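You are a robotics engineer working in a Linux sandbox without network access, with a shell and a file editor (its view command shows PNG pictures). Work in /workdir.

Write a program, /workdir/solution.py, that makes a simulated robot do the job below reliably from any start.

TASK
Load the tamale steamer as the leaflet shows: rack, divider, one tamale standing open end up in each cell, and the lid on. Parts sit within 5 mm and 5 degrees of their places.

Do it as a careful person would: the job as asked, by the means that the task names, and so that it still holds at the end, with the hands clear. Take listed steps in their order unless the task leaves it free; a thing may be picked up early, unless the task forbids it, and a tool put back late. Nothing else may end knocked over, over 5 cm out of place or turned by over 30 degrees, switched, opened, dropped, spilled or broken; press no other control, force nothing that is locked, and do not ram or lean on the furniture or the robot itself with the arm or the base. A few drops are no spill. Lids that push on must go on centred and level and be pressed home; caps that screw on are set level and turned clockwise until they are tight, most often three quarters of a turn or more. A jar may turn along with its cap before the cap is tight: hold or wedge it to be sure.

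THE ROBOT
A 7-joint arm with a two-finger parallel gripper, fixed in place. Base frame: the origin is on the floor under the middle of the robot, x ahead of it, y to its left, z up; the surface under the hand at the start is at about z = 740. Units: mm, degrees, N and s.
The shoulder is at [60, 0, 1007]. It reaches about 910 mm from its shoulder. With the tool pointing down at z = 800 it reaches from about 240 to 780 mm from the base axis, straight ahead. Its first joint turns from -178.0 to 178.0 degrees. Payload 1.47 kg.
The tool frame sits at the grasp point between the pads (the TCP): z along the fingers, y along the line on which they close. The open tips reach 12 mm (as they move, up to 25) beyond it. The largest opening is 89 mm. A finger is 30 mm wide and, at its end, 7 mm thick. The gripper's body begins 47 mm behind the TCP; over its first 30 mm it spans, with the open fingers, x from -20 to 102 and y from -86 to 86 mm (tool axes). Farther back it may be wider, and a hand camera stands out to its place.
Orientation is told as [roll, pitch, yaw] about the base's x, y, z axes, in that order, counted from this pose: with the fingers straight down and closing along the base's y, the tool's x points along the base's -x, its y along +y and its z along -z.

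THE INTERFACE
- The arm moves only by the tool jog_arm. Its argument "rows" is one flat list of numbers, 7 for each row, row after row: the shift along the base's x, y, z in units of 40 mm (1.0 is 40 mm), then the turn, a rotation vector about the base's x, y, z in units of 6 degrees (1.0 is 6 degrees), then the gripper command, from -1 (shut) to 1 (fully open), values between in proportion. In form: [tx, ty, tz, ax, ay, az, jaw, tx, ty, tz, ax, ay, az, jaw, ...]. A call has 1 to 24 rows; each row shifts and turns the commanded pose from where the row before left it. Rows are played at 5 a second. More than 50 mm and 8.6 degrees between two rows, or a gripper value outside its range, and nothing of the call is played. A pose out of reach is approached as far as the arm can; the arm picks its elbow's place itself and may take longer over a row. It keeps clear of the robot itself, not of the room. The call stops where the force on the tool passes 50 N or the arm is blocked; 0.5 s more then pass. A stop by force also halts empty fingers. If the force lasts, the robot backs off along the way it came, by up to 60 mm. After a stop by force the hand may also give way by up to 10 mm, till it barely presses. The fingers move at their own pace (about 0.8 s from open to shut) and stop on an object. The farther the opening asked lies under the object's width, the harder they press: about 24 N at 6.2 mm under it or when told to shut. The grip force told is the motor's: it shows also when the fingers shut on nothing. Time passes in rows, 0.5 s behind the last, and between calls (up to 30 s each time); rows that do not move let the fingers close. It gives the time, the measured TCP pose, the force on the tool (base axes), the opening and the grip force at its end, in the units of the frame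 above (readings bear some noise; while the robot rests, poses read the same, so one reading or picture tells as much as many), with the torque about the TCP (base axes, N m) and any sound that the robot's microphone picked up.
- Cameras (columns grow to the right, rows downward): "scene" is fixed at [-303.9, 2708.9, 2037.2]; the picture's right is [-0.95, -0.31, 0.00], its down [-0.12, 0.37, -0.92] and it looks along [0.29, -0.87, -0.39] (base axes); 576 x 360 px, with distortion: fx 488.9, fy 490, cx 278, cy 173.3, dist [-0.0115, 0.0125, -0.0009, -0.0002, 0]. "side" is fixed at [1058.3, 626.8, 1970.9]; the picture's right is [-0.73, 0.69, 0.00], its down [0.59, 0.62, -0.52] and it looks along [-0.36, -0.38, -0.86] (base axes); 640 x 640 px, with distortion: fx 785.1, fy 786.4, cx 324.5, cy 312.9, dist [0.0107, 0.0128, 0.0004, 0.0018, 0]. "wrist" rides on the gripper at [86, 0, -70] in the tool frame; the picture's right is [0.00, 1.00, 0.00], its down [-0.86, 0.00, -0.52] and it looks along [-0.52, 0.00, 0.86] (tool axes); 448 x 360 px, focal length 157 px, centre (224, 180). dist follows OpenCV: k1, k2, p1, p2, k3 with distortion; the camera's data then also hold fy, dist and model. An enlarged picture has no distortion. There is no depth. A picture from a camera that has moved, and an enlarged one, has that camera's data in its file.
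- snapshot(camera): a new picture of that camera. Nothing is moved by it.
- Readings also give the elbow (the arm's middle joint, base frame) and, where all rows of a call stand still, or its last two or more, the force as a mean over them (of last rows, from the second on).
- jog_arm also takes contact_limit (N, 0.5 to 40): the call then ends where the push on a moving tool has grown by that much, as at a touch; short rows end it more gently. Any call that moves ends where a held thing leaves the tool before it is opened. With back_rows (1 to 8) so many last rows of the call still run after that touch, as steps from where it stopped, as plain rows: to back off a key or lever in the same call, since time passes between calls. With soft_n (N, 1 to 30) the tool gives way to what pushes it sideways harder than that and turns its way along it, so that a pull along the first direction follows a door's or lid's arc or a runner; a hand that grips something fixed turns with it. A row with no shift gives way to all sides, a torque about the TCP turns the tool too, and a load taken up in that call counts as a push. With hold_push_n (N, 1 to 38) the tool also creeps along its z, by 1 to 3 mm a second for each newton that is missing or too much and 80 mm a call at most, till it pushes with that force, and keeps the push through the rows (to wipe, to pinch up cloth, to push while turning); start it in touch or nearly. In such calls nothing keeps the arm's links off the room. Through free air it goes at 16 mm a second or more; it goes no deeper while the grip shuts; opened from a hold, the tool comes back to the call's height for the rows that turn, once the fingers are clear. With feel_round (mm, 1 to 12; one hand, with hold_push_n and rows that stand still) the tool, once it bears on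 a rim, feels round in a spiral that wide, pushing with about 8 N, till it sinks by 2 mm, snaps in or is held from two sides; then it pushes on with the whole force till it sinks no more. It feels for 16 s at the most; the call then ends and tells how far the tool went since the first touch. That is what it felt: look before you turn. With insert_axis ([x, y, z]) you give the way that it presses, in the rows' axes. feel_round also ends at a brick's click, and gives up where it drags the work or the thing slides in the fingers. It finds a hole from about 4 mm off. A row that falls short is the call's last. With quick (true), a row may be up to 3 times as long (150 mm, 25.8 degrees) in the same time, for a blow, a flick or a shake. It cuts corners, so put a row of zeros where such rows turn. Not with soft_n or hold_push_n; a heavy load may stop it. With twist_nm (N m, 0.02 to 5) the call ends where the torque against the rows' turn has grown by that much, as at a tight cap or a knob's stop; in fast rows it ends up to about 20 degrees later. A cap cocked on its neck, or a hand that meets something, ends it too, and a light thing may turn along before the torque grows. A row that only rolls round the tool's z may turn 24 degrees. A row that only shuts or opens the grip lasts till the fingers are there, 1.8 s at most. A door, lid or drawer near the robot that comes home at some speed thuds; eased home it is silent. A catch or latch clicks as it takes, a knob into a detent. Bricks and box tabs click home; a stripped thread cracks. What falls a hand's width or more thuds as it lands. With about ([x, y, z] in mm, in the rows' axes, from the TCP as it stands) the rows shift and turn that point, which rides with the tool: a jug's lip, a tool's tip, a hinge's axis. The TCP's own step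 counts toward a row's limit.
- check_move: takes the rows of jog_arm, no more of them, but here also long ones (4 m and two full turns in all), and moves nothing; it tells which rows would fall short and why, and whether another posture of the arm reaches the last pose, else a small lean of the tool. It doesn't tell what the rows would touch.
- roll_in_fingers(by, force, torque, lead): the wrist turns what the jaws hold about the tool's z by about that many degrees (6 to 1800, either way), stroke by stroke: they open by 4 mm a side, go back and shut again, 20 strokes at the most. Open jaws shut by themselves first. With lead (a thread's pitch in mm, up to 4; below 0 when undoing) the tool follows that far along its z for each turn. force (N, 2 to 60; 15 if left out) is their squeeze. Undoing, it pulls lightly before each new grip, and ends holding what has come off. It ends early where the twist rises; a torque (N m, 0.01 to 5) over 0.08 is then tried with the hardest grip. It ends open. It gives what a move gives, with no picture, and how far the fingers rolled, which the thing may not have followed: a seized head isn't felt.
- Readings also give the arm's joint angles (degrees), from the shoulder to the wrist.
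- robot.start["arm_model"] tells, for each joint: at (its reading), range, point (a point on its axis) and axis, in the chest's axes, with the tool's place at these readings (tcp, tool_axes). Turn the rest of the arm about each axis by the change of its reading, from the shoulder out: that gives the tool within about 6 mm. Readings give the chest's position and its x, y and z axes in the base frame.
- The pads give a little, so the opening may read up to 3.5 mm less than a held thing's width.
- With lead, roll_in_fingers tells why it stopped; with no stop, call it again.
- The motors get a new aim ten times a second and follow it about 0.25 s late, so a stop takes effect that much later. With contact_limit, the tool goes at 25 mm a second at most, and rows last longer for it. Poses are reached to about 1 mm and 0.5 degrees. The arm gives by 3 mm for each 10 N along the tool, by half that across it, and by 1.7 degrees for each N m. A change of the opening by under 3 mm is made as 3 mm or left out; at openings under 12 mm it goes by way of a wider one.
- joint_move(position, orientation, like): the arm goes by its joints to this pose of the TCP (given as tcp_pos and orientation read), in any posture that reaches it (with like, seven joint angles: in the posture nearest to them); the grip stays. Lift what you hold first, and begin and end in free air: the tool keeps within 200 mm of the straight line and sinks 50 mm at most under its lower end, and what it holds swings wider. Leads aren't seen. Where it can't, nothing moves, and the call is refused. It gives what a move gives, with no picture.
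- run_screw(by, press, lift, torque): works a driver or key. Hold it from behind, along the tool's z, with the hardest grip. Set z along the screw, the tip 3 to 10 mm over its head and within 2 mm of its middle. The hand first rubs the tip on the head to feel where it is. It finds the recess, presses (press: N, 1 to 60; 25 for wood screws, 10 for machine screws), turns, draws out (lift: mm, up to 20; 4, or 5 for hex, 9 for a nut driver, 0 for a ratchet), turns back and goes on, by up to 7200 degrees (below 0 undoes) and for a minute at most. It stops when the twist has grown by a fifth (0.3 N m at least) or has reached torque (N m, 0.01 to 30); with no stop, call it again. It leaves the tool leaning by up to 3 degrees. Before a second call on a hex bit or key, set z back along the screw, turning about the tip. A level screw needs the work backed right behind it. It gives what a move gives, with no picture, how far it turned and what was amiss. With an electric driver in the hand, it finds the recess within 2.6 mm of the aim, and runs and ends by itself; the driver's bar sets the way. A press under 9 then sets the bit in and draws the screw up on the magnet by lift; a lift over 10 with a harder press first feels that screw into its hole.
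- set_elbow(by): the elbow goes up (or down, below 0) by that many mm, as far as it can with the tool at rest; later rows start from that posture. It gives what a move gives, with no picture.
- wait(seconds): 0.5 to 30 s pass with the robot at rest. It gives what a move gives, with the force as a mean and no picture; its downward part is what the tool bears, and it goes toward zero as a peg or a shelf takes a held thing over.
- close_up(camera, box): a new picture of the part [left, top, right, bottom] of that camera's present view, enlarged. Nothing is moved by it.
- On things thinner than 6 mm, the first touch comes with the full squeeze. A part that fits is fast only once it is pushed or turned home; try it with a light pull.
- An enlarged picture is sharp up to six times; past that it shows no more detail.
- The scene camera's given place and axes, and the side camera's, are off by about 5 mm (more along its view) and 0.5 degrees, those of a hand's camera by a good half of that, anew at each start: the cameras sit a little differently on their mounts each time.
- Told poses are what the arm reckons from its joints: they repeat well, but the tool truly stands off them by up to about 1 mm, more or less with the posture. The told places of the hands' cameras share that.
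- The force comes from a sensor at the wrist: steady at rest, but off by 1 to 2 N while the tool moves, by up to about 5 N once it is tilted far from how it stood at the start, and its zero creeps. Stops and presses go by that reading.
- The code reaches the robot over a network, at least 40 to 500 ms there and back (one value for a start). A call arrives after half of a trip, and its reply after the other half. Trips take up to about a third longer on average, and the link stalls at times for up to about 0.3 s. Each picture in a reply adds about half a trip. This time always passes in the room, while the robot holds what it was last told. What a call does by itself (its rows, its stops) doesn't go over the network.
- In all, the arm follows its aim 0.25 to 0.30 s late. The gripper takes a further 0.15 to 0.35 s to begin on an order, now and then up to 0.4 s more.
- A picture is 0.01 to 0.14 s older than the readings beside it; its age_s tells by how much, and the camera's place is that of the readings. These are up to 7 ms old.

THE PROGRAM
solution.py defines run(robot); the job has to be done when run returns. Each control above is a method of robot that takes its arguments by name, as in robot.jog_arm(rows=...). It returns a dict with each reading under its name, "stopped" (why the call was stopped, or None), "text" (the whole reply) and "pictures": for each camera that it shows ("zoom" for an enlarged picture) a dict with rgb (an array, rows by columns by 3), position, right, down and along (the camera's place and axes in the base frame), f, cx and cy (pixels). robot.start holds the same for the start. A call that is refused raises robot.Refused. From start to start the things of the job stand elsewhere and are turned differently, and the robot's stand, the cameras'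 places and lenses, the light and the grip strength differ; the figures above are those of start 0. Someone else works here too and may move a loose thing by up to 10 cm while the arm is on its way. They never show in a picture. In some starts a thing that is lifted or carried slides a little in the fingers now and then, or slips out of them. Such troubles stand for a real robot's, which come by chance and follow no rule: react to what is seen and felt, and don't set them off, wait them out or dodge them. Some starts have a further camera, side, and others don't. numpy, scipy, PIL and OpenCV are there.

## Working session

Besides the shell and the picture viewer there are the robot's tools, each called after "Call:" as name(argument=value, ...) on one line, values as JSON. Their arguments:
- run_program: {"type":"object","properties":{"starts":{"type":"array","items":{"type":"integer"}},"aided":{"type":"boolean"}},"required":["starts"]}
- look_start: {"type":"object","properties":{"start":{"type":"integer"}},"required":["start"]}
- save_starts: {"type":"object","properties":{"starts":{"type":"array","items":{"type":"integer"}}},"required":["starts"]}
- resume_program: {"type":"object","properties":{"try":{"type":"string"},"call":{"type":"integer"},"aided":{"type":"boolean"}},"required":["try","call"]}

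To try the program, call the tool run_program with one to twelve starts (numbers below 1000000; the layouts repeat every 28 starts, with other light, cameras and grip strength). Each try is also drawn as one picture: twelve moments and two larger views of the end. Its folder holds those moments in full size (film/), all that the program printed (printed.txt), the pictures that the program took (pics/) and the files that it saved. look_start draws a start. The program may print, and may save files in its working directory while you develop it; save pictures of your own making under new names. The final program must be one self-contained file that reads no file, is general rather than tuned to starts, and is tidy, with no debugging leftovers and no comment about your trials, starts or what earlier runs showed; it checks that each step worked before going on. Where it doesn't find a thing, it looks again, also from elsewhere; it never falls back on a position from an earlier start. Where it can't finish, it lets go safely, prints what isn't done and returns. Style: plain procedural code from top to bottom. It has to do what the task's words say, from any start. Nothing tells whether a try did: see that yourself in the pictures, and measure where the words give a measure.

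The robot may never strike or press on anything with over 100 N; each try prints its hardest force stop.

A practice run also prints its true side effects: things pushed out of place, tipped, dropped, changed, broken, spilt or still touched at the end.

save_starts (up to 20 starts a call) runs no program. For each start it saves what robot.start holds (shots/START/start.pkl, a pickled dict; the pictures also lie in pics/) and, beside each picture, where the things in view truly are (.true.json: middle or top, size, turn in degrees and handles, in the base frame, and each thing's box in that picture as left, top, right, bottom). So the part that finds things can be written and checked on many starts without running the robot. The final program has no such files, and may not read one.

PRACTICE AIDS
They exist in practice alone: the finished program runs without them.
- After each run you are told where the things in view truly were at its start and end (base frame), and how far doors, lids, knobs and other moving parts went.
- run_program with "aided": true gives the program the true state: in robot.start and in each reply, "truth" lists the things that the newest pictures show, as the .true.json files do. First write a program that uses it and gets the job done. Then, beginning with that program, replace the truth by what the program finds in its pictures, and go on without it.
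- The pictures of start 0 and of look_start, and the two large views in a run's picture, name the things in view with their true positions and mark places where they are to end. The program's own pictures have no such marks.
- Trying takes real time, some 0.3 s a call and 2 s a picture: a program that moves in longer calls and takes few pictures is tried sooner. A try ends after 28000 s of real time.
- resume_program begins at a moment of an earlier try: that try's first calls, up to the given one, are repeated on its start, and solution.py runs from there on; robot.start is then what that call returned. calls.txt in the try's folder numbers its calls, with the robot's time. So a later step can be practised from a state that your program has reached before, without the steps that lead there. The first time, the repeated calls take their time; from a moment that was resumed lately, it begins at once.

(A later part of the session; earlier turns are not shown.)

```bash
cd /workdir && cat src/50_finding.py
```

```text
# ---------------------------------------------------------------- finding things

# How far a thing may be off in nudge's six steps.
ON_LEVEL = np.array([8, 8, 0, 0, 0, 5.0])
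NEARLY_LEVEL = np.array([8, 8, 1.5, 1, 1, 5.0])
ON_ITS_SIDE = np.array([8, 0.7, 8, 0.7, 5, 1.5])
ANY_WAY = np.array([6, 6, 6, 5, 5, 5.0])

# For the search of the whole table: the turns tried, the grid's step, the blur and the least fit that counts.
SWEEPS = {"leaflet": (range(-30, 31, 5), 12, 3.0, 0.6), "board": (range(-30, 31, 5), 12, 3.0, 0.5),
          "pot": ([0], 6, 1.5, 0.5), "lid": ([0], 6, 1.5, 0.6), "rack": ([0], 6, 1.5, 0.5),
          "divider": (np.arange(7) * CELL_ANGLE / 7, 7, 1.5, 0.33)}
ROUGH_SHAPES = {"rack": "deck"}
# The least fit that counts from close by, and the least that shows a fallen part to have landed in its place.
CLOSE_FITS = {"rack": 0.4, "divider": 0.35, "lid": 0.42, "tamale": 0.22}
LANDED_FITS = {"rack": 0.52, "divider": 0.47, "lid": 0.67}


def tamales(world):
    return [name for name in world["things"] if kind_of(name) == "tamale"]


def in_pot(world, pose):
    return apart(pose, world["things"]["pot"]) < POT_RADIUS


def support_at(world, point):
    """The height of the rack's deck, the board or the table under a point."""
    if in_pot(world, shift(*point)):
        return TABLE_Z + POT_FLOOR + RACK_DECK
    x, y, _ = apply(inv(world["things"]["board"]), point[None])[0]
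    return TABLE_Z + BOARD_HEIGHT * (abs(x) < BOARD_HALF_X and abs(y) < BOARD_HALF_Y)


def seats(world, kind, cells=range(CELLS)):
    """The poses that the leaflet gives a part, with all the turns in which it looks the same."""
    pot, deck = world["things"]["pot"], POT_FLOOR + RACK_DECK
    if kind == "rack":
        return turned(raised(pot, POT_FLOOR), (0, 180))
    if kind == "divider":
        return turned(raised(pot, deck), 180 + np.arange(CELLS) * CELL_ANGLE)
    if kind == "lid":
        return turned(raised(pot, POT_HEIGHT - LIP_DEPTH), range(0, 360, 15))
    return [pot @ turn("z", cell * CELL_ANGLE) @ upright(CELL_RADIUS, 0, deck + TAMALE_LENGTH / 2, yaw)
            for cell in cells for yaw in (0, 180)]


def seated(world, name, cells=range(CELLS)):
    """Whether a part was last seen in its place."""
    kind, pose = kind_of(name), world["things"][name]
    if kind == "lid":
        pose = pose @ turn("z", heading(world["things"]["pot"][:, 0]) - heading(pose[:, 0]))
    misses = np.array([mismatch(pose, seat) for seat in seats(world, kind, cells)])
    return bool((misses < (3.0 if kind == "tamale" else 3.5, 3.0)).all(1).any())


def within_rim(world, view):
    return masked(view, cover(view, apply(world["things"]["pot"], circle(POT_BORE, POT_HEIGHT, 36)), 0))


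def beside(world, views, names):
    """The views without the pot or the lid, whose round edges are easily taken for the rack's."""
    for name in set(names) & set(world["things"]):
        radius, heights = {"pot": (POT_RADIUS, (0, POT_HEIGHT)), "lid": (LID_RADIUS, (0, LID_EDGE))}[name]
        body = apply(world["things"][name], np.vstack([circle(radius, z, 36) for z in heights]))
        views = [masked(view, 1 - cover(view, body)) for view in views]
    return views


def table_places(step, nearest=220):
    places = grid(900, step) + SHOULDER + (0, 0, TABLE_Z)
    return places[places[:, 0] > nearest]


def along_the_way(world, start, points, reach):
    """Which of the points lie within reach of the way from a pose to the pot, as a thing that fell on it would."""
    way = np.linspace(start[:2, 3], world["things"]["pot"][:2, 3], 20)
    return np.linalg.norm(points[..., None, :2] - way, axis=-1).min(-1) < reach


def sweep_table(world, views, kind):
    """Finds an upright thing where it was before, or else anywhere on the table. Returns its pose, or None."""
    yaws, step, blur, least = SWEEPS[kind]
    shape, play = ROUGH_SHAPES.get(kind, kind), ANY_WAY if kind in HOLDS else ON_LEVEL
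    views = beside(world, views, {"pot", "lid"} - {kind} if kind in HOLDS else ())
    if kind in world["things"]:
        pose, quality = best_fit(views, shape, [world["things"][kind]], grid(6, 2), play, blur=1.0)
        if quality > least + 0.1:
            return pose
    places = table_places(step, 500 if kind == "leaflet" else 220)
    if kind == "board":
        places = places[apply(inv(world["things"]["leaflet"]), places)[:, 0] < 0]
    scores = np.array([match(views, shape, turn("z", yaw), places, blur, 56, from_above=True) for yaw in yaws])
    fits = []
    for _ in range(6):
        k, place = np.unravel_index(scores.argmax(), scores.shape)
        scores[:, np.linalg.norm(places - places[place], axis=1) < 35] = -1
        guesses = turned(upright(*places[place], yaws[k]), range(-60, 61, 4) if kind == "pot" else (-4, 0, 4))
        fits.append(best_fit(views, shape, guesses, grid(1.5 * step, step / 3), play, keep=1, blur=1.0))
    pose, quality = best_of(fits)
    return pose if quality > least else None


def view_from_above(world, pose, height, angles, back):
    """Takes the camera over a pose, with its side turned by the first of the angles that the arm can manage."""
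    for angle in angles:
        for lean in (0, 10, 20, 30):
            side = upright(*pose[:3, 3], bearing(pose) + angle)
            tool = side @ shift(0, 0, height) @ hand_down(0, lean) @ shift(-back, 0, 0)
            if room(world, [tool], world["opening"])[0] > 25:
                return travel(world, tool)
    raise Mishap("the camera can't be brought over a thing")


def look_around(world, spot, height, sides=(-1, 1), back=50):
    """Close views of what lies within a hand's width of a spot, from its right (-1), far side (0) or left (1)."""
    views = []
    for side in sides:
        view_from_above(world, spot, height, (75 * side, 45 * side, 15 * side), back)
        views.append(photograph(world, "pot", raised(spot, -POT_HEIGHT), margin=4))
    return views


def fit_closely(views, kind, pose):
    """Fits a steel part, which may be a little off this pose and turned about its own axis, to close views."""
    play = NEARLY_LEVEL if tilt(pose) < 3 else ANY_WAY
    guesses = turned(pose, np.arange(-25, 26, 5) if kind == "divider" else (-1, 0, 1))
    pose, quality = best_fit(views, ROUGH_SHAPES.get(kind, kind), guesses, grid(14, 2), play)
    if kind == "rack":
        return best_fit(views, kind, turned(pose, np.arange(-90, 90, 1.5)), grid(3, 1), play)
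    return pose, quality


def tumbled(kind, leans, step, rolls=(0,)):
    """Poses of a part that leans in any direction, in steps of some degrees, with its broadest part on the origin."""
    middle = shift(0, 0, -{"rack": RACK_DECK, "divider": VANE_HEIGHT / 2, "lid": LID_EDGE}[kind])
    return [turn("z", yaw) @ turn("y", lean) @ turn("z", 180 + roll) @ middle for lean in leans for roll in rolls
            for yaw in np.linspace(0, 360, 1 + int(360 / step * np.sin(np.radians(lean))), endpoint=False)]


def grounded(kind, poses):
    """The poses moved up or down until the thing just touches the height 0."""
    return [raised(pose, -underside(kind, pose)) for pose in poses]


def search_poses(views, kind, guesses, places):
    """Tries each guess at each place and refines the likeliest. Returns the best pose and how well it fits."""
    shape, peaks = ROUGH_SHAPES.get(kind, kind), []
    for guess in guesses:
        scores = match(views, shape, guess, places, 2.0, 64, from_above=True)
        peaks.append((scores.max(), shift(*places[scores.argmax()]) @ guess))
    nearby = np.vstack([grid(9, 3) + (0, 0, z) for z in range(-12, 13, 4)])
    steps = [(0, 0, 0, *lean[:2], roll) for lean in grid(6, 4) for roll in ((-4, 4) if kind == "divider" else (0,))]
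    return best_of(best_fit(views, shape, [nudge(pose, step) for step in steps], nearby, ANY_WAY, 2, 1.0)
                   for _, pose in sorted(peaks, key=lambda peak: -peak[0])[:100])


def changed_places(views, places):
    """Those of the places where the table has most changed since it was first seen."""
    edges, showing = 0, 0.3
    for view in views:
        layers = np.dstack([np.linalg.norm(view["edges"], axis=2) ** 2 * view["free"], view["free"]])
        values = sample(cv2.GaussianBlur(layers, (0, 0), 16), project(view, places + (0, 0, 60)))
        edges, showing = edges + values[:, 0], showing + values[:, 1]
    return places[np.argsort(-edges / showing)[:1200]]


def find_fallen_part(world, kind, table_views, pot_views):
    """Finds a steel part that lies in any way: in or on the pot, on the table, or leaning on something."""
    pose, quality = fit_closely(pot_views, kind, seats(world, kind)[0])
    if quality > LANDED_FITS[kind]:
        return pose
    views = [only_changes(view) for view in table_views]
    rolls = np.arange(4 if kind == "divider" else 1) * CELL_ANGLE / 4
    pot, places = world["things"]["pot"][:3, 3], table_places(9)
    places = places[along_the_way(world, world["places"][kind], places, 300)]
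    on_table = changed_places(views, places[np.linalg.norm(places - pot, axis=1) > POT_RADIUS + 10])
    on_pot = np.vstack([grid(66 if z < 140 else 120, 10) + pot + (0, 0, z) for z in range(30, 200, 11)])
    pose, quality = best_of([
        search_poses(views, kind, tumbled(kind, range(0, 100, 11), 11, rolls), on_pot),
        search_poses(views, kind, grounded(kind, tumbled(kind, range(0, 177, 11), 11, rolls)), on_table)])
    if quality < 0.3:
        raise Mishap(f"the {kind} is not to be seen")
    return fit_closely(views, kind, pose)[0]


def husk_in(world, view):
    """An image that is 1 where the view has the colour of a corn husk."""
    husk = (view["yellow"] > world["white"] + 0.22).astype(np.float32)
    return cv2.morphologyEx(husk, cv2.MORPH_CLOSE, np.ones((3, 3)))


def husk_share(world, views, pose):
    """How much of a tamale's picture has the husk's colour."""
    covers = [cover(view, outline(view, "tamale", pose), 0) * view["free"] for view in views]
    husk = sum((area * husk_in(world, view)).sum() for area, view in zip(covers, views))
    return husk / (sum(area.sum() for area in covers) + 1)


def filling_shows(views, pose):
    """Whether the red filling is seen in a tamale's open end."""
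    mouth = apply(pose, oval(50, 15, 9))
    shades = np.hstack([view["yellow"][cover(view, mouth, 0) * view["free"] > 0] for view in views])
    return len(shades) > 10 and np.ptp(np.percentile(shades, (4, 60))) > 0.25


def add_tamale(world, pose):
    world["seen"] += 1
    world["things"][f"tamale {world['seen']}"] = pose


def unexplained(world, view):
    """An image that is 1 where the view shows neither the hand, nor the leaflet, nor a known tamale."""
    covers = [cover(view, outline(view, kind_of(name), world["things"][name])) for name in ("leaflet", *tamales(world))]
    return view["free"] * (1 - np.max(covers, 0))


def stray_husk(world, views, tried):
    """The view and the pixel of the thickest patch of husk that no known tamale explains, or None."""
    patches = []
    for view in views:
        left = husk_in(world, view) * unexplained(world, view)
        for point in tried:
            left *= 1 - cover(view, point + circle(45, 0, 12))
        depths = cv2.distanceTransform(left.astype(np.uint8), cv2.DIST_L2, 3)
        for row, column in zip(*np.nonzero((depths == cv2.dilate(depths, np.ones((9, 9)))) & (depths > 2))):
            point = point_at(view, column + 1j * row, TABLE_Z + 30)
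            thickness = depths[row, column] * np.linalg.norm(point - view["camera"][:3, 3]) / view["f"]
            if thickness > 9 and point[0] > 180 and along_the_way(world, world["things"]["board"], point, 320):
                patches.append((thickness, view, column + 1j * row))
    return max(patches, key=lambda patch: patch[0])[1:] if patches else None


def find_flat_tamales(world, views):
    """Finds the tamales that lie flat on the board or on the table."""
    tried = []
    while len(tamales(world)) < CELLS and len(tried) < 25 and (patch := stray_husk(world, views, tried)):
        point = point_at(*patch, TABLE_Z + 30)
        point = point_at(*patch, support_at(world, point) + TAMALE_THICKNESS / 2)
        guesses = [lying(*point, yaw) for yaw in range(0, 360, 12)]
        pose, quality = best_fit(views, "tamale", guesses, grid(50, 4), ON_ITS_SIDE, blur=1.5)
        known = any(apart(pose, world["things"][name]) < 30 for name in tamales(world))
        if quality > 0.33 and husk_share(world, views, pose) > 0.75 and not known:
            add_tamale(world, pose)
        else:
            tried.append(point)


def gap_round_tamale(world, poses):
    """How far a tamale in each of the poses would be from the nearest thing; below 0 it would be in it."""
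    spheres = load_spheres("tamale")
    centres = apply(poses, spheres[:, :3])
    x, y, z = np.moveaxis(apply(inv(world["things"]["divider"]), centres), -1, 0)
    across = np.hypot(x, y) * np.sin(np.radians(wrap(heading([x, y]), CELL_ANGLE)))
    vanes = np.hypot(across, np.hypot(np.maximum(np.hypot(x, y) - VANE_RADIUS, 0), np.maximum(z - VANE_HEIGHT, 0)))
    return np.minimum(gap_to_things(world, centres, spheres[:, 3], ["divider"]), (vanes - spheres[:, 3]).min(-1))


def fit_stray(world, views, places):
    """Fits a tamale that lies in any way at one of the places, where it covers husk and has room."""
    layers = [0.5 + (husk_in(world, view) - 0.5) * unexplained(world, view) for view in views]
    core, peaks = load_spheres("tamale")[:, :3] * (2, 1, 1.2), []
    for guess in [lying(0, 0, 0, yaw, pitch, roll) for pitch in range(-90, 91, 15) for roll in range(0, 180, 45)
                  for yaw in np.linspace(0, 360, 1 + int(23 * np.cos(np.radians(pitch))), endpoint=False)]:
        points = places[:, None] + apply(guess, core)
        husk = sum(sample(layer, project(view, points)).mean(1) for view, layer in zip(views, layers))
        poses = np.tile(guess, (600, 1, 1))
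        poses[:, :3, 3] = places[np.argsort(-husk)[:600]]
        poses = poses[gap_round_tamale(world, poses) > -11][:150]
        if len(poses):
            scores = match(views, "tamale", poses[0], poses[:, :3, 3] - poses[0, :3, 3], 2.5, 100)
            peaks.append((scores.max(), poses[scores.argmax()]))
    fits = []
    for _, pose in sorted(peaks, key=lambda peak: -peak[0])[:25]:
        for end in turned(refine(views, "tamale", pose, ANY_WAY), (0, 180), "x"):
            nearby = np.vstack([grid(3, 3) + along * end[:3, 2] for along in (-8, -4, 0, 4, 8)])
            fits.append(best_fit(views, "tamale", turned(end, range(0, 360, 20)), nearby, ANY_WAY, keep=1, blur=1.0))
    return max(((pose, quality) for pose, quality in fits
                if gap_round_tamale(world, pose) > -7 and (tilt(pose) > 35 or filling_shows(views, pose))),
               key=lambda fit: (fit[1] - 0.25) * sum(len(outline(view, "tamale", fit[0])) for view in views),
               default=(shift(*places[0]), 0))


def find_stray_tamales(world, views):
    """Looks closely, from three sides, at each patch of husk that is left, for a tamale that lies in any way."""
    tried = []
    while len(tamales(world)) < CELLS and len(tried) < 4 and (patch := stray_husk(world, views, tried)):
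        inside = in_pot(world, shift(*point_at(*patch, TABLE_Z + 125)))
        heights = TABLE_Z + (np.arange(85, 206, 8) if inside else np.arange(16, 81, 8))
        spot = shift(*point_at(*patch, np.median(heights)))
        close_views = look_around(world, spot, 190, (-1, 0, 1), 20)
        places = np.vstack([grid(56, 7) + point_at(*patch, z) for z in heights])
        pose, quality = fit_stray(world, close_views, places)
        middle = support_at(world, pose[:3, 3]) + TAMALE_LENGTH / 2
        if tilt(pose) < 4 and abs(pose[2, 3] - middle) < 10:
            pose = upright(*pose[:2, 3], middle, heading(pose[:, 0]))
            pose, quality = best_fit(close_views, "tamale", turned(pose, (0, 180)), grid(6, 1.5), ON_LEVEL)
        if quality > 0.3 and husk_share(world, close_views, pose) > (0.4 if inside else 0.6):
            add_tamale(world, pose)
        else:
            tried.append(spot[:3, 3])


def note_pose(world, name, pose):
    """Takes note of where a thing is; what is packed goes with the pot."""
    for part in world["packed"] if name == "pot" else []:
        world["things"][part] = pose @ inv(world["things"]["pot"]) @ world["things"][part]
    world["things"][name] = pose


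def look_into_pot(world, height=115):
    """Measures the pot from two sides, and the tamales that stand in its cells. Returns the views."""
    views = look_around(world, raised(world["things"]["pot"], POT_HEIGHT), height)
    pose, quality = best_fit(views, "pot", turned(world["things"]["pot"], (-3, 0, 3)), grid(10, 2), ON_LEVEL)
    for name in tamales(world):
        if in_pot(world, world["things"][name]):
            del world["things"][name]
    if quality > 0.45:
        note_pose(world, "pot", pose)
    inner = [within_rim(world, view) for view in views]
    for cell in range(CELLS if "divider" in world["packed"] else 0):
        seat = seats(world, "tamale", [cell])[0]
        pose, quality = best_fit(inner, "tamale", turned(seat, range(0, 360, 10)), grid(10, 1.5), ON_LEVEL, blur=1.0)
        near = apart(pose, seat) < 7 and abs(wrap(heading(pose[:, 0]) - heading(seat[:, 0]), 180)) < 10
        if near and quality > 0.3 and husk_share(world, inner, pose) > 0.4 and filling_shows(inner, pose):
            add_tamale(world, pose)
    world["checked"] = True
    return views


def survey(world):
    """Looks the table over, from other places than the last time, and finds all but the tamales. Returns the views."""
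    reach, swing = ((500, -8), (420, 8))[world["surveys"] % 2]
    world["surveys"] += 1
    views = []
    for angle in (36, 3, -35):
        travel(world, shift(*SHOULDER) @ turn("z", angle + swing) @ shift(reach, 0, TABLE_Z + 450) @ hand_down(0, 15))
        views.append(close_up(world, np.tile(world["lens"]["size"], 2) * (0.138, 0, 0.862, 0.723)))
        views[-1]["first shades"] = world["first shades"].setdefault((reach, angle), views[-1]["shades"])
    for kind in SWEEPS:
        if kind in world["packed"]:
            continue
        if (pose := sweep_table(world, views, kind)) is not None:
            note_pose(world, kind, pose)
        elif kind not in world["things"] and kind not in world["places"]:
            raise Mishap(f"the {kind} is not to be seen")
    world["places"] = world["places"] or {part: world["things"][part] for part in HOLDS}
    return views


def find_everything(world):
    table_views = survey(world)
    outer_views = beside(world, table_views, ["pot"])
    for name in tamales(world):
        del world["things"][name]
    find_flat_tamales(world, outer_views)
    fallen = [part for part in HOLDS if part not in world["things"]]
    pot_views = look_into_pot(world, 190 if fallen else 115)
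    for part in fallen:
        world["things"][part] = find_fallen_part(world, part, table_views, pot_views)
    if "divider" in world["packed"] and not in_pot(world, world["things"]["lid"]):
        find_stray_tamales(world, [within_rim(world, view) for view in pot_views] + outer_views)


def calibrate(world):
    """Finds the camera's white from the rack's deck, and how it sits on the hand from the deck's holes."""
    views = survey(world)
    rack, holes = world["things"]["rack"], rack_holes()
    deck = apply(rack, circle(66, RACK_DECK, 24))
    shades = np.hstack([sample(view["yellow"], project(view, deck)) for view in views])
    world["white"] = np.median(shades[shades != 0])
    views, fits = [], []
    for yaw, lean in ((-90, 25), (-90, 0), (0, 0), (90, 0), (90, 25)):
        tool = upright(*rack[:3, 3], bearing(rack) + yaw) @ shift(-lean, 0, 215) @ hand_down(0, lean)
        if room(world, [tool], world["opening"])[0] > 20:
            travel(world, tool)
            views.append(photograph(world, "rack", rack))
            rack = inspect(world, "rack", rack, views[-1])
            fits.append(rack)
    seen = [project(view, apply(fit, holes)) for view, fit in zip(views, fits)]

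    def errors(values):
        points = apply(nudge(rack, values[6:]), holes)
        misses = np.hstack([project({**view, "camera": nudge(view["camera"], values[:6])}, points) - pixels
                            for view, pixels in zip(views, seen)])
        height = points[:, 2].mean() - TABLE_Z - RACK_DECK
        return np.r_[misses.real, misses.imag, values[:3], 10 * values[3:6], 3 * height]

    if len(views) < 3 or np.std((result := least_squares(errors, np.zeros(12))).fun) > 1.2:
        raise Mishap("the views of the rack don't agree")
    world["mount"] = result.x[:6]


def inspect(world, name, pose, view=None):
    """Measures, from close by, a thing that should be at about this pose."""
    kind = kind_of(name)
    view = view or photograph(world, kind, pose)
    if kind != "lid" and in_pot(world, pose) and pose[2, 3] < TABLE_Z + 90:
        view = within_rim(world, view)
    if kind == "tamale":
        axis = "z" if tilt(pose) < 45 else "y" if abs(pose[2, 1]) > 0.7 else "x"
        ends = turned(pose, (0, 180), axis) if 60 < tilt(pose) < 120 else [pose]
        guesses = [guess for end in ends for side in turned(end, (0, 180))
                   for guess in turned(side, range(-6, 7, 2), axis)]
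        play = ON_LEVEL if tilt(pose) < 3 else ON_ITS_SIDE if abs(pose[2, 1]) > 0.995 else ANY_WAY / 2
        pose, quality = best_fit([view], kind, guesses, grid(10, 1.5), play)
        if quality < 0.5 and len(ends) > 1:
            guesses = [guess for end in turned(pose, (0, 180), axis) for guess in turned(end, range(0, 360, 10))]
            pose, quality = best_of([(pose, quality), best_fit([view], kind, guesses, grid(6, 1.5), ANY_WAY / 2, 6)])
    else:
        pose, quality = fit_closely([view], kind, pose)
    if quality < CLOSE_FITS[kind]:
        raise Mishap(f"the {kind} is not where it should be")
    return pose


def inspect_grip(world):
    """Measures how the carried thing sits in the fingers: it may have slid or swung between the pads."""
    kind, tool, pose = kind_of(world["held"]), world["tool"], world["tool"] @ world["grip"]
    views = [photograph(world, kind, pose)]
    across = world["grip"][1, :3] ** 2
    play = np.r_[1.5 - 0.5 * across, 0.3 + 1.2 * across]
    if kind != "tamale":
        play[5] = 3
    guesses = turned(pose, {"rack": range(-90, 90, 2), "divider": range(-24, 25, 2)}.get(kind, [0]))
    pose, quality = best_fit(views, kind, guesses, np.zeros((1, 3)), 0.7 * play, keep=5)
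    pads = tool @ shift(0, 0, 12)
    guesses = [swung @ inv(pads) @ pose for swung in turned(pads, np.arange(-15, 16, 1.5), "y")]
    slid, slid_quality = best_fit(views, kind, guesses, grid(14, 1, (tool[:3, 0], tool[:3, 2])), play, keep=6, blur=1.5)
    if max(quality, slid_quality) < 0.25:
        raise Mishap(f"the {kind} is not in the fingers as it should be")
    world["grip"] = inv(tool) @ (slid if slid_quality > quality + 0.04 else pose)


def inspect_pot(world):
    """Makes sure, with a thing held over it, that the pot is still in its place."""
    kind, pot = kind_of(world["held"]), world["things"]["pot"]
    view = photograph(world, "pot", pot, margin=4)
    if kind != "divider":
        view = masked(view, 1 - cover(view, outline(view, kind, world["tool"] @ world["grip"]), 3))
    shares = []
    for reach in (2, 12):
        pose = best_fit([view], "pot", [pot], grid(reach, 1), ON_LEVEL * reach / 15, blur=1.0)[0]
        evidence, showing = agreement(view, outline(view, "pot", pose), np.zeros((1, 3)), 0.0)[:, 0]
        shares.append((evidence + 3) / (showing + 5))
    if shares[0] < max(0.3, shares[1] - 0.15):
        raise Mishap("the pot is not where it was")
```

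```bash
cd /workdir && cat src/60_job.py
```

```text
# ---------------------------------------------------------------- planning a move

def post_grasps(height, leans):
    """Tool poses in a steel part's frame that take its post, tube or knob, in groups by their lean."""
    return [[shift(0, 0, height + 12 * np.sin(np.radians(lean))) @ hand_down(yaw, lean) @ shift(0, 0, -12)
             for yaw in range(0, 360, 15)] for lean in leans]


def edge_grasps(kind):
    """Tool poses in a part's frame that take the rack's deck between two legs, a vane's corner or the lid's edge."""
    pad = {"rack": turn("z", 30) @ shift(76, 0, RACK_DECK - DECK_THICKNESS / 2) @ turn("x", 90),
           "divider": shift(70, 0, 19), "lid": shift(85, 0, 6) @ turn("y", 12) @ turn("x", 90)}[kind]
    pads = [turn("z", angle) @ pad for angle in np.linspace(0, 360, EDGE_HOLDS[kind][0], endpoint=False)]
    leans = ((130,), (110,), (150,), (90,)) if kind == "divider" else ((90,), (70, 110))
    return [[pad @ hand_down(90 + 90 * side, side * lean) @ shift(0, 0, -12)
             for pad in pads for side in (-1, 1) for lean in group] for group in leans]


def end_grasps():
    """Tool poses in a tamale's frame that take its open end by the flat sides."""
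    return [[shift(0, 0, 32) @ hand_down(yaw, side * lean) @ shift(0, 0, -13) for yaw in (0, 180) for side in (-1, 1)]
            for lean in (0, 10, 20)]


def side_grasps(pose):
    """Tool poses in a tamale's frame that take it by the middle, leaning from its open end, the pads about level."""
    roll = np.clip(wrap(heading(pose[2]), 90), -25, 25)
    return [[shift(0, 0, 3) @ hand_down(roll + yaw, lean) @ shift(0, 0, -14.5) for yaw in range(0, 360, 90)]
            for lean in (70, 75, 80, 85, 90)]


def width_in(kind, grasp):
    """The width of a thing between the fingers."""
    if kind == "tamale":
        across = grasp[0, 1] ** 2
        return round(np.sqrt(across * TAMALE_WIDTH ** 2 + (1 - across) * TAMALE_THICKNESS ** 2))
    return HOLDS[kind][1] if np.hypot(*(grasp @ (0, 0, 12, 1))[:2]) < 40 else EDGE_HOLDS[kind][1]


def backed_off(tools, distance):
    """Tool poses moved as nearly upwards as is possible between their own fingers."""
    tools = np.array(tools)
    way = (0, 0, 1) - tools[..., :3, 1] * tools[..., 2:3, 1]
    tools[..., :3, 3] += distance * way / np.maximum(np.linalg.norm(way, axis=-1, keepdims=True), 0.5)
    return tools


def headroom(world, kind, pose):
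    """How far a thing is lifted from a pose to be clear of its neighbours, or of the pot's rim."""
    if in_pot(world, pose):
        return max(45, TABLE_Z + POT_HEIGHT + 20 - underside(kind, pose))
    return 110 if kind in HOLDS and tilt(pose) > 8 else 50


def hand_room(world, name, tools, width, height):
    """The clearance of the barely open hand at each tool pose and on its way up from there."""
    gaps = room(world, tools, width + 5.5, [name])
    for distance in (height, height / 2):
        left = gaps > 0
        gaps[left] = np.minimum(gaps[left], room(world, backed_off(tools[left], distance), width + 5.5, [name]))
    return gaps


def plan(world, name, grasp_groups, goals, merits, margin):
    """The best grasp, from the first group that allows any, and the goal to go with it; None if there is none."""
    kind, pose, goals = kind_of(name), world["things"][name], np.array(goals)
    for grasps in grasp_groups if len(goals) else []:
        options = []
        for grasp in grasps:
            if (pose @ grasp)[2, 2] > -0.5:
                continue
            width = width_in(kind, grasp)
            tools = [pose @ grasp @ shift(0, 0, -back) for back in (0, APPROACH / 2, APPROACH)]
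            gap = room(world, [*tools, raised(tools[0], headroom(world, kind, pose))], width + 5.5, [name]).min()
            if gap < 0:
                continue
            gaps = hand_room(world, name, goals @ grasp, width, max(90, headroom(world, kind, goals[0])))
            wrists = np.abs(inverse(world["arm"], [pose @ grasp, *goals @ grasp])[0][:, 6])
            scores = min(gap, 8) + np.minimum(gaps, 3 * margin) + merits - 0.02 * wrists[0] - 0.04 * wrists[1:]
            options += [(score, grasp, goal) for score, goal in zip(scores[gaps > margin], goals[gaps > margin])]
        if options:
            return max(options, key=lambda option: option[0])[1:]
    return None


def free_poses(world, name, poses, margin):
    """Those of the poses in which a thing is well clear of the others, and its gaps there."""
    spheres, poses = load_spheres(kind_of(name)), np.array(poses)
    gaps = gap_to_things(world, apply(poses, spheres[:, :3]), spheres[:, 3], (name, "board", "table"))
    return poses[gaps > margin], gaps[gaps > margin]


def plan_standing_up(world, name, grasp_groups):
    """A tamale is stood up on the board, where it can then be taken from above."""
    board, steps = world["things"]["board"], range(-120, 121, 40)
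    goals, gaps = free_poses(world, name, [board @ upright(x, y, BOARD_HEIGHT + TAMALE_LENGTH / 2, yaw)
                                           for x in steps for y in steps for yaw in range(0, 360, 20)], 20)
    next_gaps = [hand_room(world, name, goals @ grasp, 55, 80) for grasp in end_grasps()[0][::2]]
    gaps = np.minimum(gaps, np.maximum(*next_gaps))
    merits = np.minimum(gaps, 35) - 0.03 * np.linalg.norm(goals[:, :2, 3] - world["things"][name][:2, 3], axis=1)
    return plan(world, name, grasp_groups, goals[gaps > 10], merits[gaps > 10], 12)


def awkward_grasps(world, name):
    """The few grasps that best suit a tamale which lies askew or hemmed in; by its very end if all else has failed."""
    heights = (-34, -20, 3, 20, 34, -46, 46)[:7 if world["stuck"] else 5]
    holds = np.array([(z, lean, yaw, depth) for z in heights for lean in range(-170, 181, 10)
                      for yaw in range(0, 360, 10) for depth in (14.5, 19) if z * np.cos(np.radians(lean)) > 20
                      or abs(z * np.cos(np.radians(lean))) < 20 and 45 < abs(lean) < 135])
    grasps = np.array([shift(0, 0, z) @ hand_down(yaw, lean) @ shift(0, 0, -depth) for z, lean, yaw, depth in holds])
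    tools, gaps = world["things"][name] @ grasps, np.full(len(holds), -np.inf)
    widths = np.array([width_in("tamale", grasp) for grasp in grasps])
    for width in set(widths):
        chosen = (widths == width) & (tools[:, 2, 2] < -0.5)
        gaps[chosen] = room(world, tools[chosen], width + 5.5, [name])
    z, lean, yaw, depth = holds.T
    merits = (np.minimum(gaps, 4) - (z / 25) ** 2 - np.abs(np.abs(lean) - 90) / 40 - np.abs(wrap(yaw, 90)) / 15
              - depth / 3 - tools[:, 2, 2])
    return [[grasps[k]] for k in np.argsort(-merits) if gaps[k] > 0][:25]


def plan_laying_down(world, name):
    """A tamale that can't be stood up as it lies is laid on the board, within easy reach, open end away."""
    sides = grounded("tamale", [lying(0, 0, 0, 0, 0, roll) for roll in range(0, 360, 45)])
    places = [world["things"]["board"] @ upright(x, y, BOARD_HEIGHT + 2, yaw)
              for x in range(-90, 91, 30) for y in range(-120, 121, 20) for yaw in (0, 25)]
    goals, gaps = free_poses(world, name, [place @ side for place in places for side in sides], 14)
    reaches = np.linalg.norm(goals[:, :2, 3] - SHOULDER[:2], axis=1)
    merits = np.minimum(gaps, 30) - np.abs(reaches - 520) / 10 + 15 * np.abs(goals[:, 2, 1])
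    return plan(world, name, awkward_grasps(world, name), goals, merits, 2)


def free_cells(world, name):
    """The cells, in the leaflet's order, that no other tamale stands in or lies across."""
    spheres, ignore = load_spheres("tamale"), [name, "table", *world["things"].keys() - tamales(world)]
    ways = np.array([[raised(seats(world, "tamale", [cell])[0], z) for z in (0, 100)] for cell in range(CELLS)])
    gaps = gap_to_things(world, apply(ways, spheres[:, :3]), spheres[:, 3], ignore).min(1)
    return np.flatnonzero(gaps > 0).tolist()


def plan_tamale(world, name):
    """An upright tamale goes into the first free cell, or is set right in its own; any other goes via the board."""
    pose, free = world["things"][name], free_cells(world, name)
    own = [cell for cell in free if apart(seats(world, "tamale", [cell])[0], pose) < 25]
    if tilt(pose) > 35:
        return plan_standing_up(world, name, side_grasps(pose)) or plan_laying_down(world, name)
    return (plan(world, name, end_grasps(), seats(world, "tamale", (own + free)[:1]), np.array([8, 0]), 1)
            or plan_standing_up(world, name, awkward_grasps(world, name)))


def plan_shove(world, name):
    """Where the shut fingers start and end to slide a lying tamale lengthwise into the open; None if they can't."""
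    pose, spheres, options = world["things"][name], load_spheres("tamale"), []
    for end, swerve, length in product((-1, 1), (-20, 0, 20), (50, 80)):
        yaw = heading(end * pose[:, 2])
        way = turn("z", yaw + swerve)[:3, 0]
        slid = np.array([shift(*way * gone) @ pose for gone in np.linspace(0, length, 5)])
        gaps = gap_to_things(world, apply(slid, spheres[:, :3]), spheres[:, 3], [name])
        if gaps.min() < min(gaps[0], 0) - 3 or (inv(world["things"]["board"]) @ slid[-1])[0, 3] < 20 - BOARD_HALF_X:
            continue
        freed = gap_to_things(world, apply(slid[-1], spheres[:, :3]), spheres[:, 3], [name, "board", "table"])
        for side, lean in product((-90, 90), (0, -10, -20, -30)):
            start = shift(*(pose @ (0, 0, -72 * end, 1))[:3]) @ hand_down(yaw + side, lean) @ shift(0, 0, -29)
            tools = np.array([shift(*way * gone) @ start for gone in np.linspace(0, length + 5, 5)])
            gap = min(room(world, tools, 0, [name]).min(), hand_room(world, name, tools[::4], 0, 100).min())
            if gap > 1:
                options.append((min(gap, 6) + freed, tools[0], tools[-1]))
    return max(options, key=lambda option: option[0])[1:] if options else None


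def plan_setting_out(world, name, grasp_groups, poses):
    """A part is set down, turned as in one of the poses, on the stretch of table where the parts first stood."""
    corners = np.array([place[:3, 3] for place in world["places"].values()])
    spots = [np.array([a, b, 4 - a - b]) @ corners / 4 for a in range(5) for b in range(5 - a)]
    goals, gaps = free_poses(world, name, [upright(x, y, TABLE_Z, yaw) @ pose for pose in grounded(name, poses)
                                           for x, y, _ in spots for yaw in range(0, 360, 20)], 15)
    reaches = np.linalg.norm(goals[:, :2, 3] - SHOULDER[:2], axis=1)
    merits = np.minimum(gaps, 40) - np.abs(reaches - 540) / 5 - 20 * goals[:, 0, 2]
    return plan(world, name, grasp_groups, goals, merits, 8)


def plan_part(world, name):
    """An upright steel part goes into its place. Any other is stood up first, or else laid where it can be."""
    grasp_groups = post_grasps(HOLDS[name][0], range(0, 41, 5))
    if tilt(world["things"][name]) < 8 and (choice := plan(world, name, grasp_groups, seats(world, name), 0, 3)):
        return choice
    count, _, side_tilt = EDGE_HOLDS[name]
    on_its_side = turned(turn("y", side_tilt), 180 + np.arange(count) * 360 / count)
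    groups = grasp_groups + post_grasps(*SIDE_HOLDS[name])
    groups.sort(key=lambda grasps: round(4 * (world["things"][name] @ grasps)[:, 2, 2].min()))
    return (plan_setting_out(world, name, groups, [np.eye(4)])
            or plan_setting_out(world, name, edge_grasps(name), on_its_side))


def plan_move(world, name):
    """The grasp and the goal of a thing's next move; None if it can't be taken."""
    return plan_tamale(world, name) if kind_of(name) == "tamale" else plan_part(world, name)


# ---------------------------------------------------------------- handling

def best_opening(world, name, tool, width):
    """The opening that leaves the fingers most room between a thing and its neighbours."""
    return max((width + extra for extra in (30, 22, 15, 10, 5.5)),
               key=lambda opening: min((opening - width) / 2, room(world, [tool], opening, [name])[0]))


def pinch_gently(world, width):
    """Closes on a tamale just firmly enough to carry it: a hard grip would crush it."""
    opening, squeeze = world["opening"], world["squeezes"].get(width, 3.9)
    for _ in range(6):
        set_opening(world, width - squeeze)
        if 3.3 < world["grip force"] < 7:
            world["squeezes"][width] = squeeze
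            return
        squeeze += np.clip((5.3 - world["grip force"]) / 3, -2, 1.2)
        set_opening(world, opening)
    raise Mishap("the tamale can't be gripped gently")


def take_hold(world, name, tool, width):
    """Goes from just short of a thing to the tool pose, makes sure that the thing is still there, and grips it."""
    kind, pose = kind_of(name), world["things"][name]
    if jog(world, tool, 8, contact_limit=3) and mismatch(world["tool"], tool)[0] > 3:
        raise Mishap(f"the fingers touched something on their way to the {kind}")
    if tilt(pose) < 100 and not in_pot(world, pose) and apart(inspect(world, name, pose), pose) > 5:
        raise Mishap(f"the {kind} has moved")
    if kind == "tamale":
        pinch_gently(world, width)
    else:
        set_opening(world, 0)
        if abs(world["opening"] - width + 1.5) > 4:
            raise Mishap(f"the fingers missed the {kind}")


def pick_up(world, name, grasp):
    kind, pose = kind_of(name), world["things"][name]
    tool, width = pose @ grasp, width_in(kind, grasp)
    opening = best_opening(world, name, tool, width)
    travel(world, tool @ shift(0, 0, -APPROACH))
    set_opening(world, opening)
    try:
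        take_hold(world, name, tool, width)
    except Mishap:
        set_opening(world, opening)
        jog(world, tool @ shift(0, 0, -APPROACH), 15)
        raise
    world.update(held=name, width=width, grip=inv(grasp), home=world["things"].pop(name))
    if jog(world, raised(world["aim"], headroom(world, kind, pose)), 15):
        raise Mishap(f"the {kind} caught on something")


def lower(world, goal):
    """Lowers the carried thing until it is borne. Returns how far above the goal it came to rest."""
    tool = goal @ inv(world["grip"])
    touch = {"tamale": 2.5, "rack": 4, "divider": 8, "lid": 6}[kind_of(world["held"])]
    if not jog(world, raised(tool, 7), 8, contact_limit=touch):
        jog(world, raised(tool, -12), 1.2, contact_limit=touch)
    return world["tool"][2, 3] - tool[2, 3]


def let_go(world, goal):
    name, world["held"] = world["held"], None
    world["things"][name] = goal
    set_opening(world, best_opening(world, name, world["tool"], world["width"]))
    if jog(world, backed_off(world["tool"], 90), 15):
        raise Mishap("the hand caught on something")


def come_alongside(world, tool):
    """Raises a load beside the pot, over the middle of the table, to cross the rim on the level from there."""
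    side = np.sign(world["tool"][1, 3] - world["things"]["pot"][1, 3])
    distance = 145 if kind_of(world["held"]) == "tamale" else 225
    middle = raised(world["things"]["pot"], tool[2, 3] - TABLE_Z)[:3, 3]
    points = [middle + (turn("z", side * angle) @ (distance, 0, 0, 0))[:3] for angle in range(45, 121, 15)]
    for point in sorted(points, key=lambda point: abs(point[0] - 570)):
        gate = shift(*(point - tool[:3, 3])) @ tool
        if room(world, [gate], world["opening"])[0] > 20:
            return travel(world, gate)


def put_down(world, goal):
    kind = kind_of(world["held"])
    above = raised(goal, headroom(world, kind, goal))
    if in_pot(world, goal) and not in_pot(world, world["home"]):
        come_alongside(world, above @ inv(world["grip"]))
    travel(world, above @ inv(world["grip"]))
    if (kind in HOLDS or tilt(goal) > 45) and not in_pot(world, goal):
        lower(world, goal)
        return let_go(world, goal)
    for _ in range(3):
        inspect_grip(world)
        if in_pot(world, goal):
            inspect_pot(world)
        travel(world, above @ inv(world["grip"]))
        if -9 < lower(world, goal) < (LIP_DEPTH if kind == "lid" else 4.5):
            return let_go(world, goal)
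        jog(world, above @ inv(world["grip"]), 15)
    raise Mishap(f"the {kind} doesn't go down into its place")


def carry(world, name, grasp, goal):
    """Takes a thing to a goal and checks the outcome."""
    world["checked"] = False
    pick_up(world, name, grasp)
    world["stuck"] = False
    put_down(world, goal)
    if in_pot(world, goal):
        world["things"][name] = inspect(world, name, world["things"].pop(name))
    elif in_pot(world, world["home"]) and name not in HOLDS or tilt(goal) > 45:
        del world["things"][name]
        look_afresh(world)


def move(world, name, choice):
    """Looks at a thing from close by and, unless it is in its place, takes it where a fresh plan says."""
    travel(world, world["things"][name] @ choice[0] @ shift(0, 0, -APPROACH))
    world["things"][name] = inspect(world, name, world["things"].pop(name))
    if not seated(world, name):
        if not (choice := plan_move(world, name)):
            raise Mishap(f"the {kind_of(name)} can't be taken as it lies")
        carry(world, name, *choice)


def tip_lid(world, pose):
    """Presses down the far side of an upturned lid, which raises its near edge to where it can be taken."""
    far = np.cross(np.cross(pose[:3, 2], turn("z", bearing(pose))[:3, 0]), pose[:3, 2])
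    x, y, _ = (pose @ (0, 0, 15, 1))[:3] + 68 * far / np.linalg.norm(far)
    tools = np.array([shift(x, y, TABLE_Z + 35) @ hand_down(bearing(pose) + side) for side in (-90, 90, -45, 45, 0)])
    gaps = np.minimum(hand_room(world, "lid", tools, 0, 130), 30)
    if gaps.max() > 5:
        set_opening(world, 0)
        travel(world, raised(tools[gaps.argmax()], 130))
        jog(world, tools[gaps.argmax()], 5, contact_limit=6)
        jog(world, raised(world["tool"], 15), 2)


def shove(world, start, end):
    set_opening(world, 0)
    travel(world, backed_off(start, 100))
    if not jog(world, start, 8, contact_limit=3):
        jog(world, end, 5, contact_limit=4)
        jog(world, start, 5)


def give_back(world):
    """Returns what is held to its place on the table or, failing that, sets it down on what is below."""
    with suppress(Mishap, world["robot"].Refused):
        if not in_pot(world, world["home"]):
            jog(world, raised(world["tool"], 15), 15)
            put_down(world, world["home"])
    if world["held"]:
        jog(world, raised(world["tool"], -250), 5, contact_limit=4)
        let_go(world, world["tool"] @ world["grip"])


def back_off(world):
    """Empties the hand and takes it clear of everything."""
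    if world["held"]:
        give_back(world)
    jog(world, backed_off(world["tool"], np.clip(TABLE_Z + 260 - world["tool"][2, 3], 0, 150)), 20)
    set_opening(world, FULL_OPENING)


def look_afresh(world):
    back_off(world)
    find_everything(world)


# ---------------------------------------------------------------- the job

def fit_part(world, name):
    """Puts the rack, the divider or the lid in its place."""
    for _ in range(6):
        if seated(world, name):
            world["packed"].append(name)
            return
        if not (choice := plan_move(world, name)):
            pose = world["things"].pop(name)
            if name == "lid" and tilt(pose) > 135:
                tip_lid(world, pose)
            raise Mishap(f"the {name} can't be taken as it lies")
        move(world, name, choice)
    raise Mishap(f"the {name} doesn't sit right")


def clear_stray(world, strays):
    """Moves one of the tamales that are askew in the pot or, if all are hemmed in, takes a neighbour out."""
    poses = {name: world["things"][name] for name in tamales(world) if in_pot(world, world["things"][name])}
    for name in strays:
        if choice := plan_move(world, name):
            return move(world, name, choice) if tilt(poses[name]) < 3 else carry(world, name, *choice)
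    distances = {name: apart(pose, poses[strays[0]]) for name, pose in poses.items()}
    for name in sorted(poses, key=distances.get):
        if distances[name] < 85 and (choice := plan_standing_up(world, name, end_grasps())):
            return carry(world, name, *choice)
    world["stuck"] = True
    raise Mishap("a tamale is stuck in the pot")


def bring_tamale(world, names):
    """Moves the first of the tamales that can be taken or, if all are hemmed in, slides one into the open."""
    for name in names:
        if choice := plan_move(world, name):
            return move(world, name, choice)
    for name in names:
        if tilt(world["things"][name]) > 60 and (stroke := plan_shove(world, name)):
            shove(world, *stroke)
            return look_afresh(world)
    world["stuck"] = True
    raise Mishap("no tamale is left that can be taken")


def fill_cells(world):
    """Stands a tamale in each cell. Strays in the pot go first, then the one that is upright, then the nearest."""
    for _ in range(6 * CELLS):
        poses = {name: world["things"][name] for name in tamales(world) if not seated(world, name)}
        order = sorted(poses, key=lambda name: (-round(poses[name][2, 3] / 25), np.linalg.norm(poses[name][:2, 3])))
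        if strays := [name for name in order if in_pot(world, poses[name])]:
            clear_stray(world, strays)
        elif order:
            bring_tamale(world, order)
        elif len(tamales(world)) < CELLS:
            raise Mishap("a tamale is missing or askew")
        elif not world["checked"]:
            look_into_pot(world)
        else:
            return
    raise Mishap("the tamales don't stay in their places")


def persist(world, step, *arguments):
    """Does a step; after each mishap it backs off, finds everything anew and goes on from there."""
    for attempt in range(20):
        try:
            if attempt:
                back_off(world)
                if step not in (calibrate, find_everything):
                    find_everything(world)
            return step(world, *arguments)
        except (Mishap, world["robot"].Refused) as mishap:
            print(f"Mishap: {mishap}.")
    back_off(world)
    raise Mishap("it went wrong too often")


def run(robot):
    world = {"robot": robot, "arm": read_arm_model(robot.start), "held": None, "jaw": 1.0, "squeezes": {},
             "things": {}, "places": {}, "packed": [], "seen": 0, "checked": False, "stuck": False,
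             "mount": np.zeros(6), "white": None, "surveys": 0, "first shades": {}}
    note(world, robot.start)
    picture = robot.start["pictures"]["wrist"]
    world["lens"] = {**camera_of(picture), "size": np.array(picture["rgb"].shape[1::-1])}
    world["lens"]["camera"] = inv(world["tool"]) @ world["lens"]["camera"]
    left = ["rack", "divider", "tamales", "lid"]
    try:
        jog(world, raised(world["tool"], max(0, TABLE_Z + 360 - world["tool"][2, 3])))
        persist(world, calibrate)
        persist(world, find_everything)
        while left:
            if left[0] == "tamales":
                persist(world, fill_cells)
            else:
                persist(world, fit_part, left[0])
            left.pop(0)
        jog(world, raised(world["tool"], 60))
        print("The steamer is loaded.")
    except (Mishap, robot.Refused) as mishap:
        print(f"Stopped, as {mishap}. Not done: {', '.join(left)}.")
```

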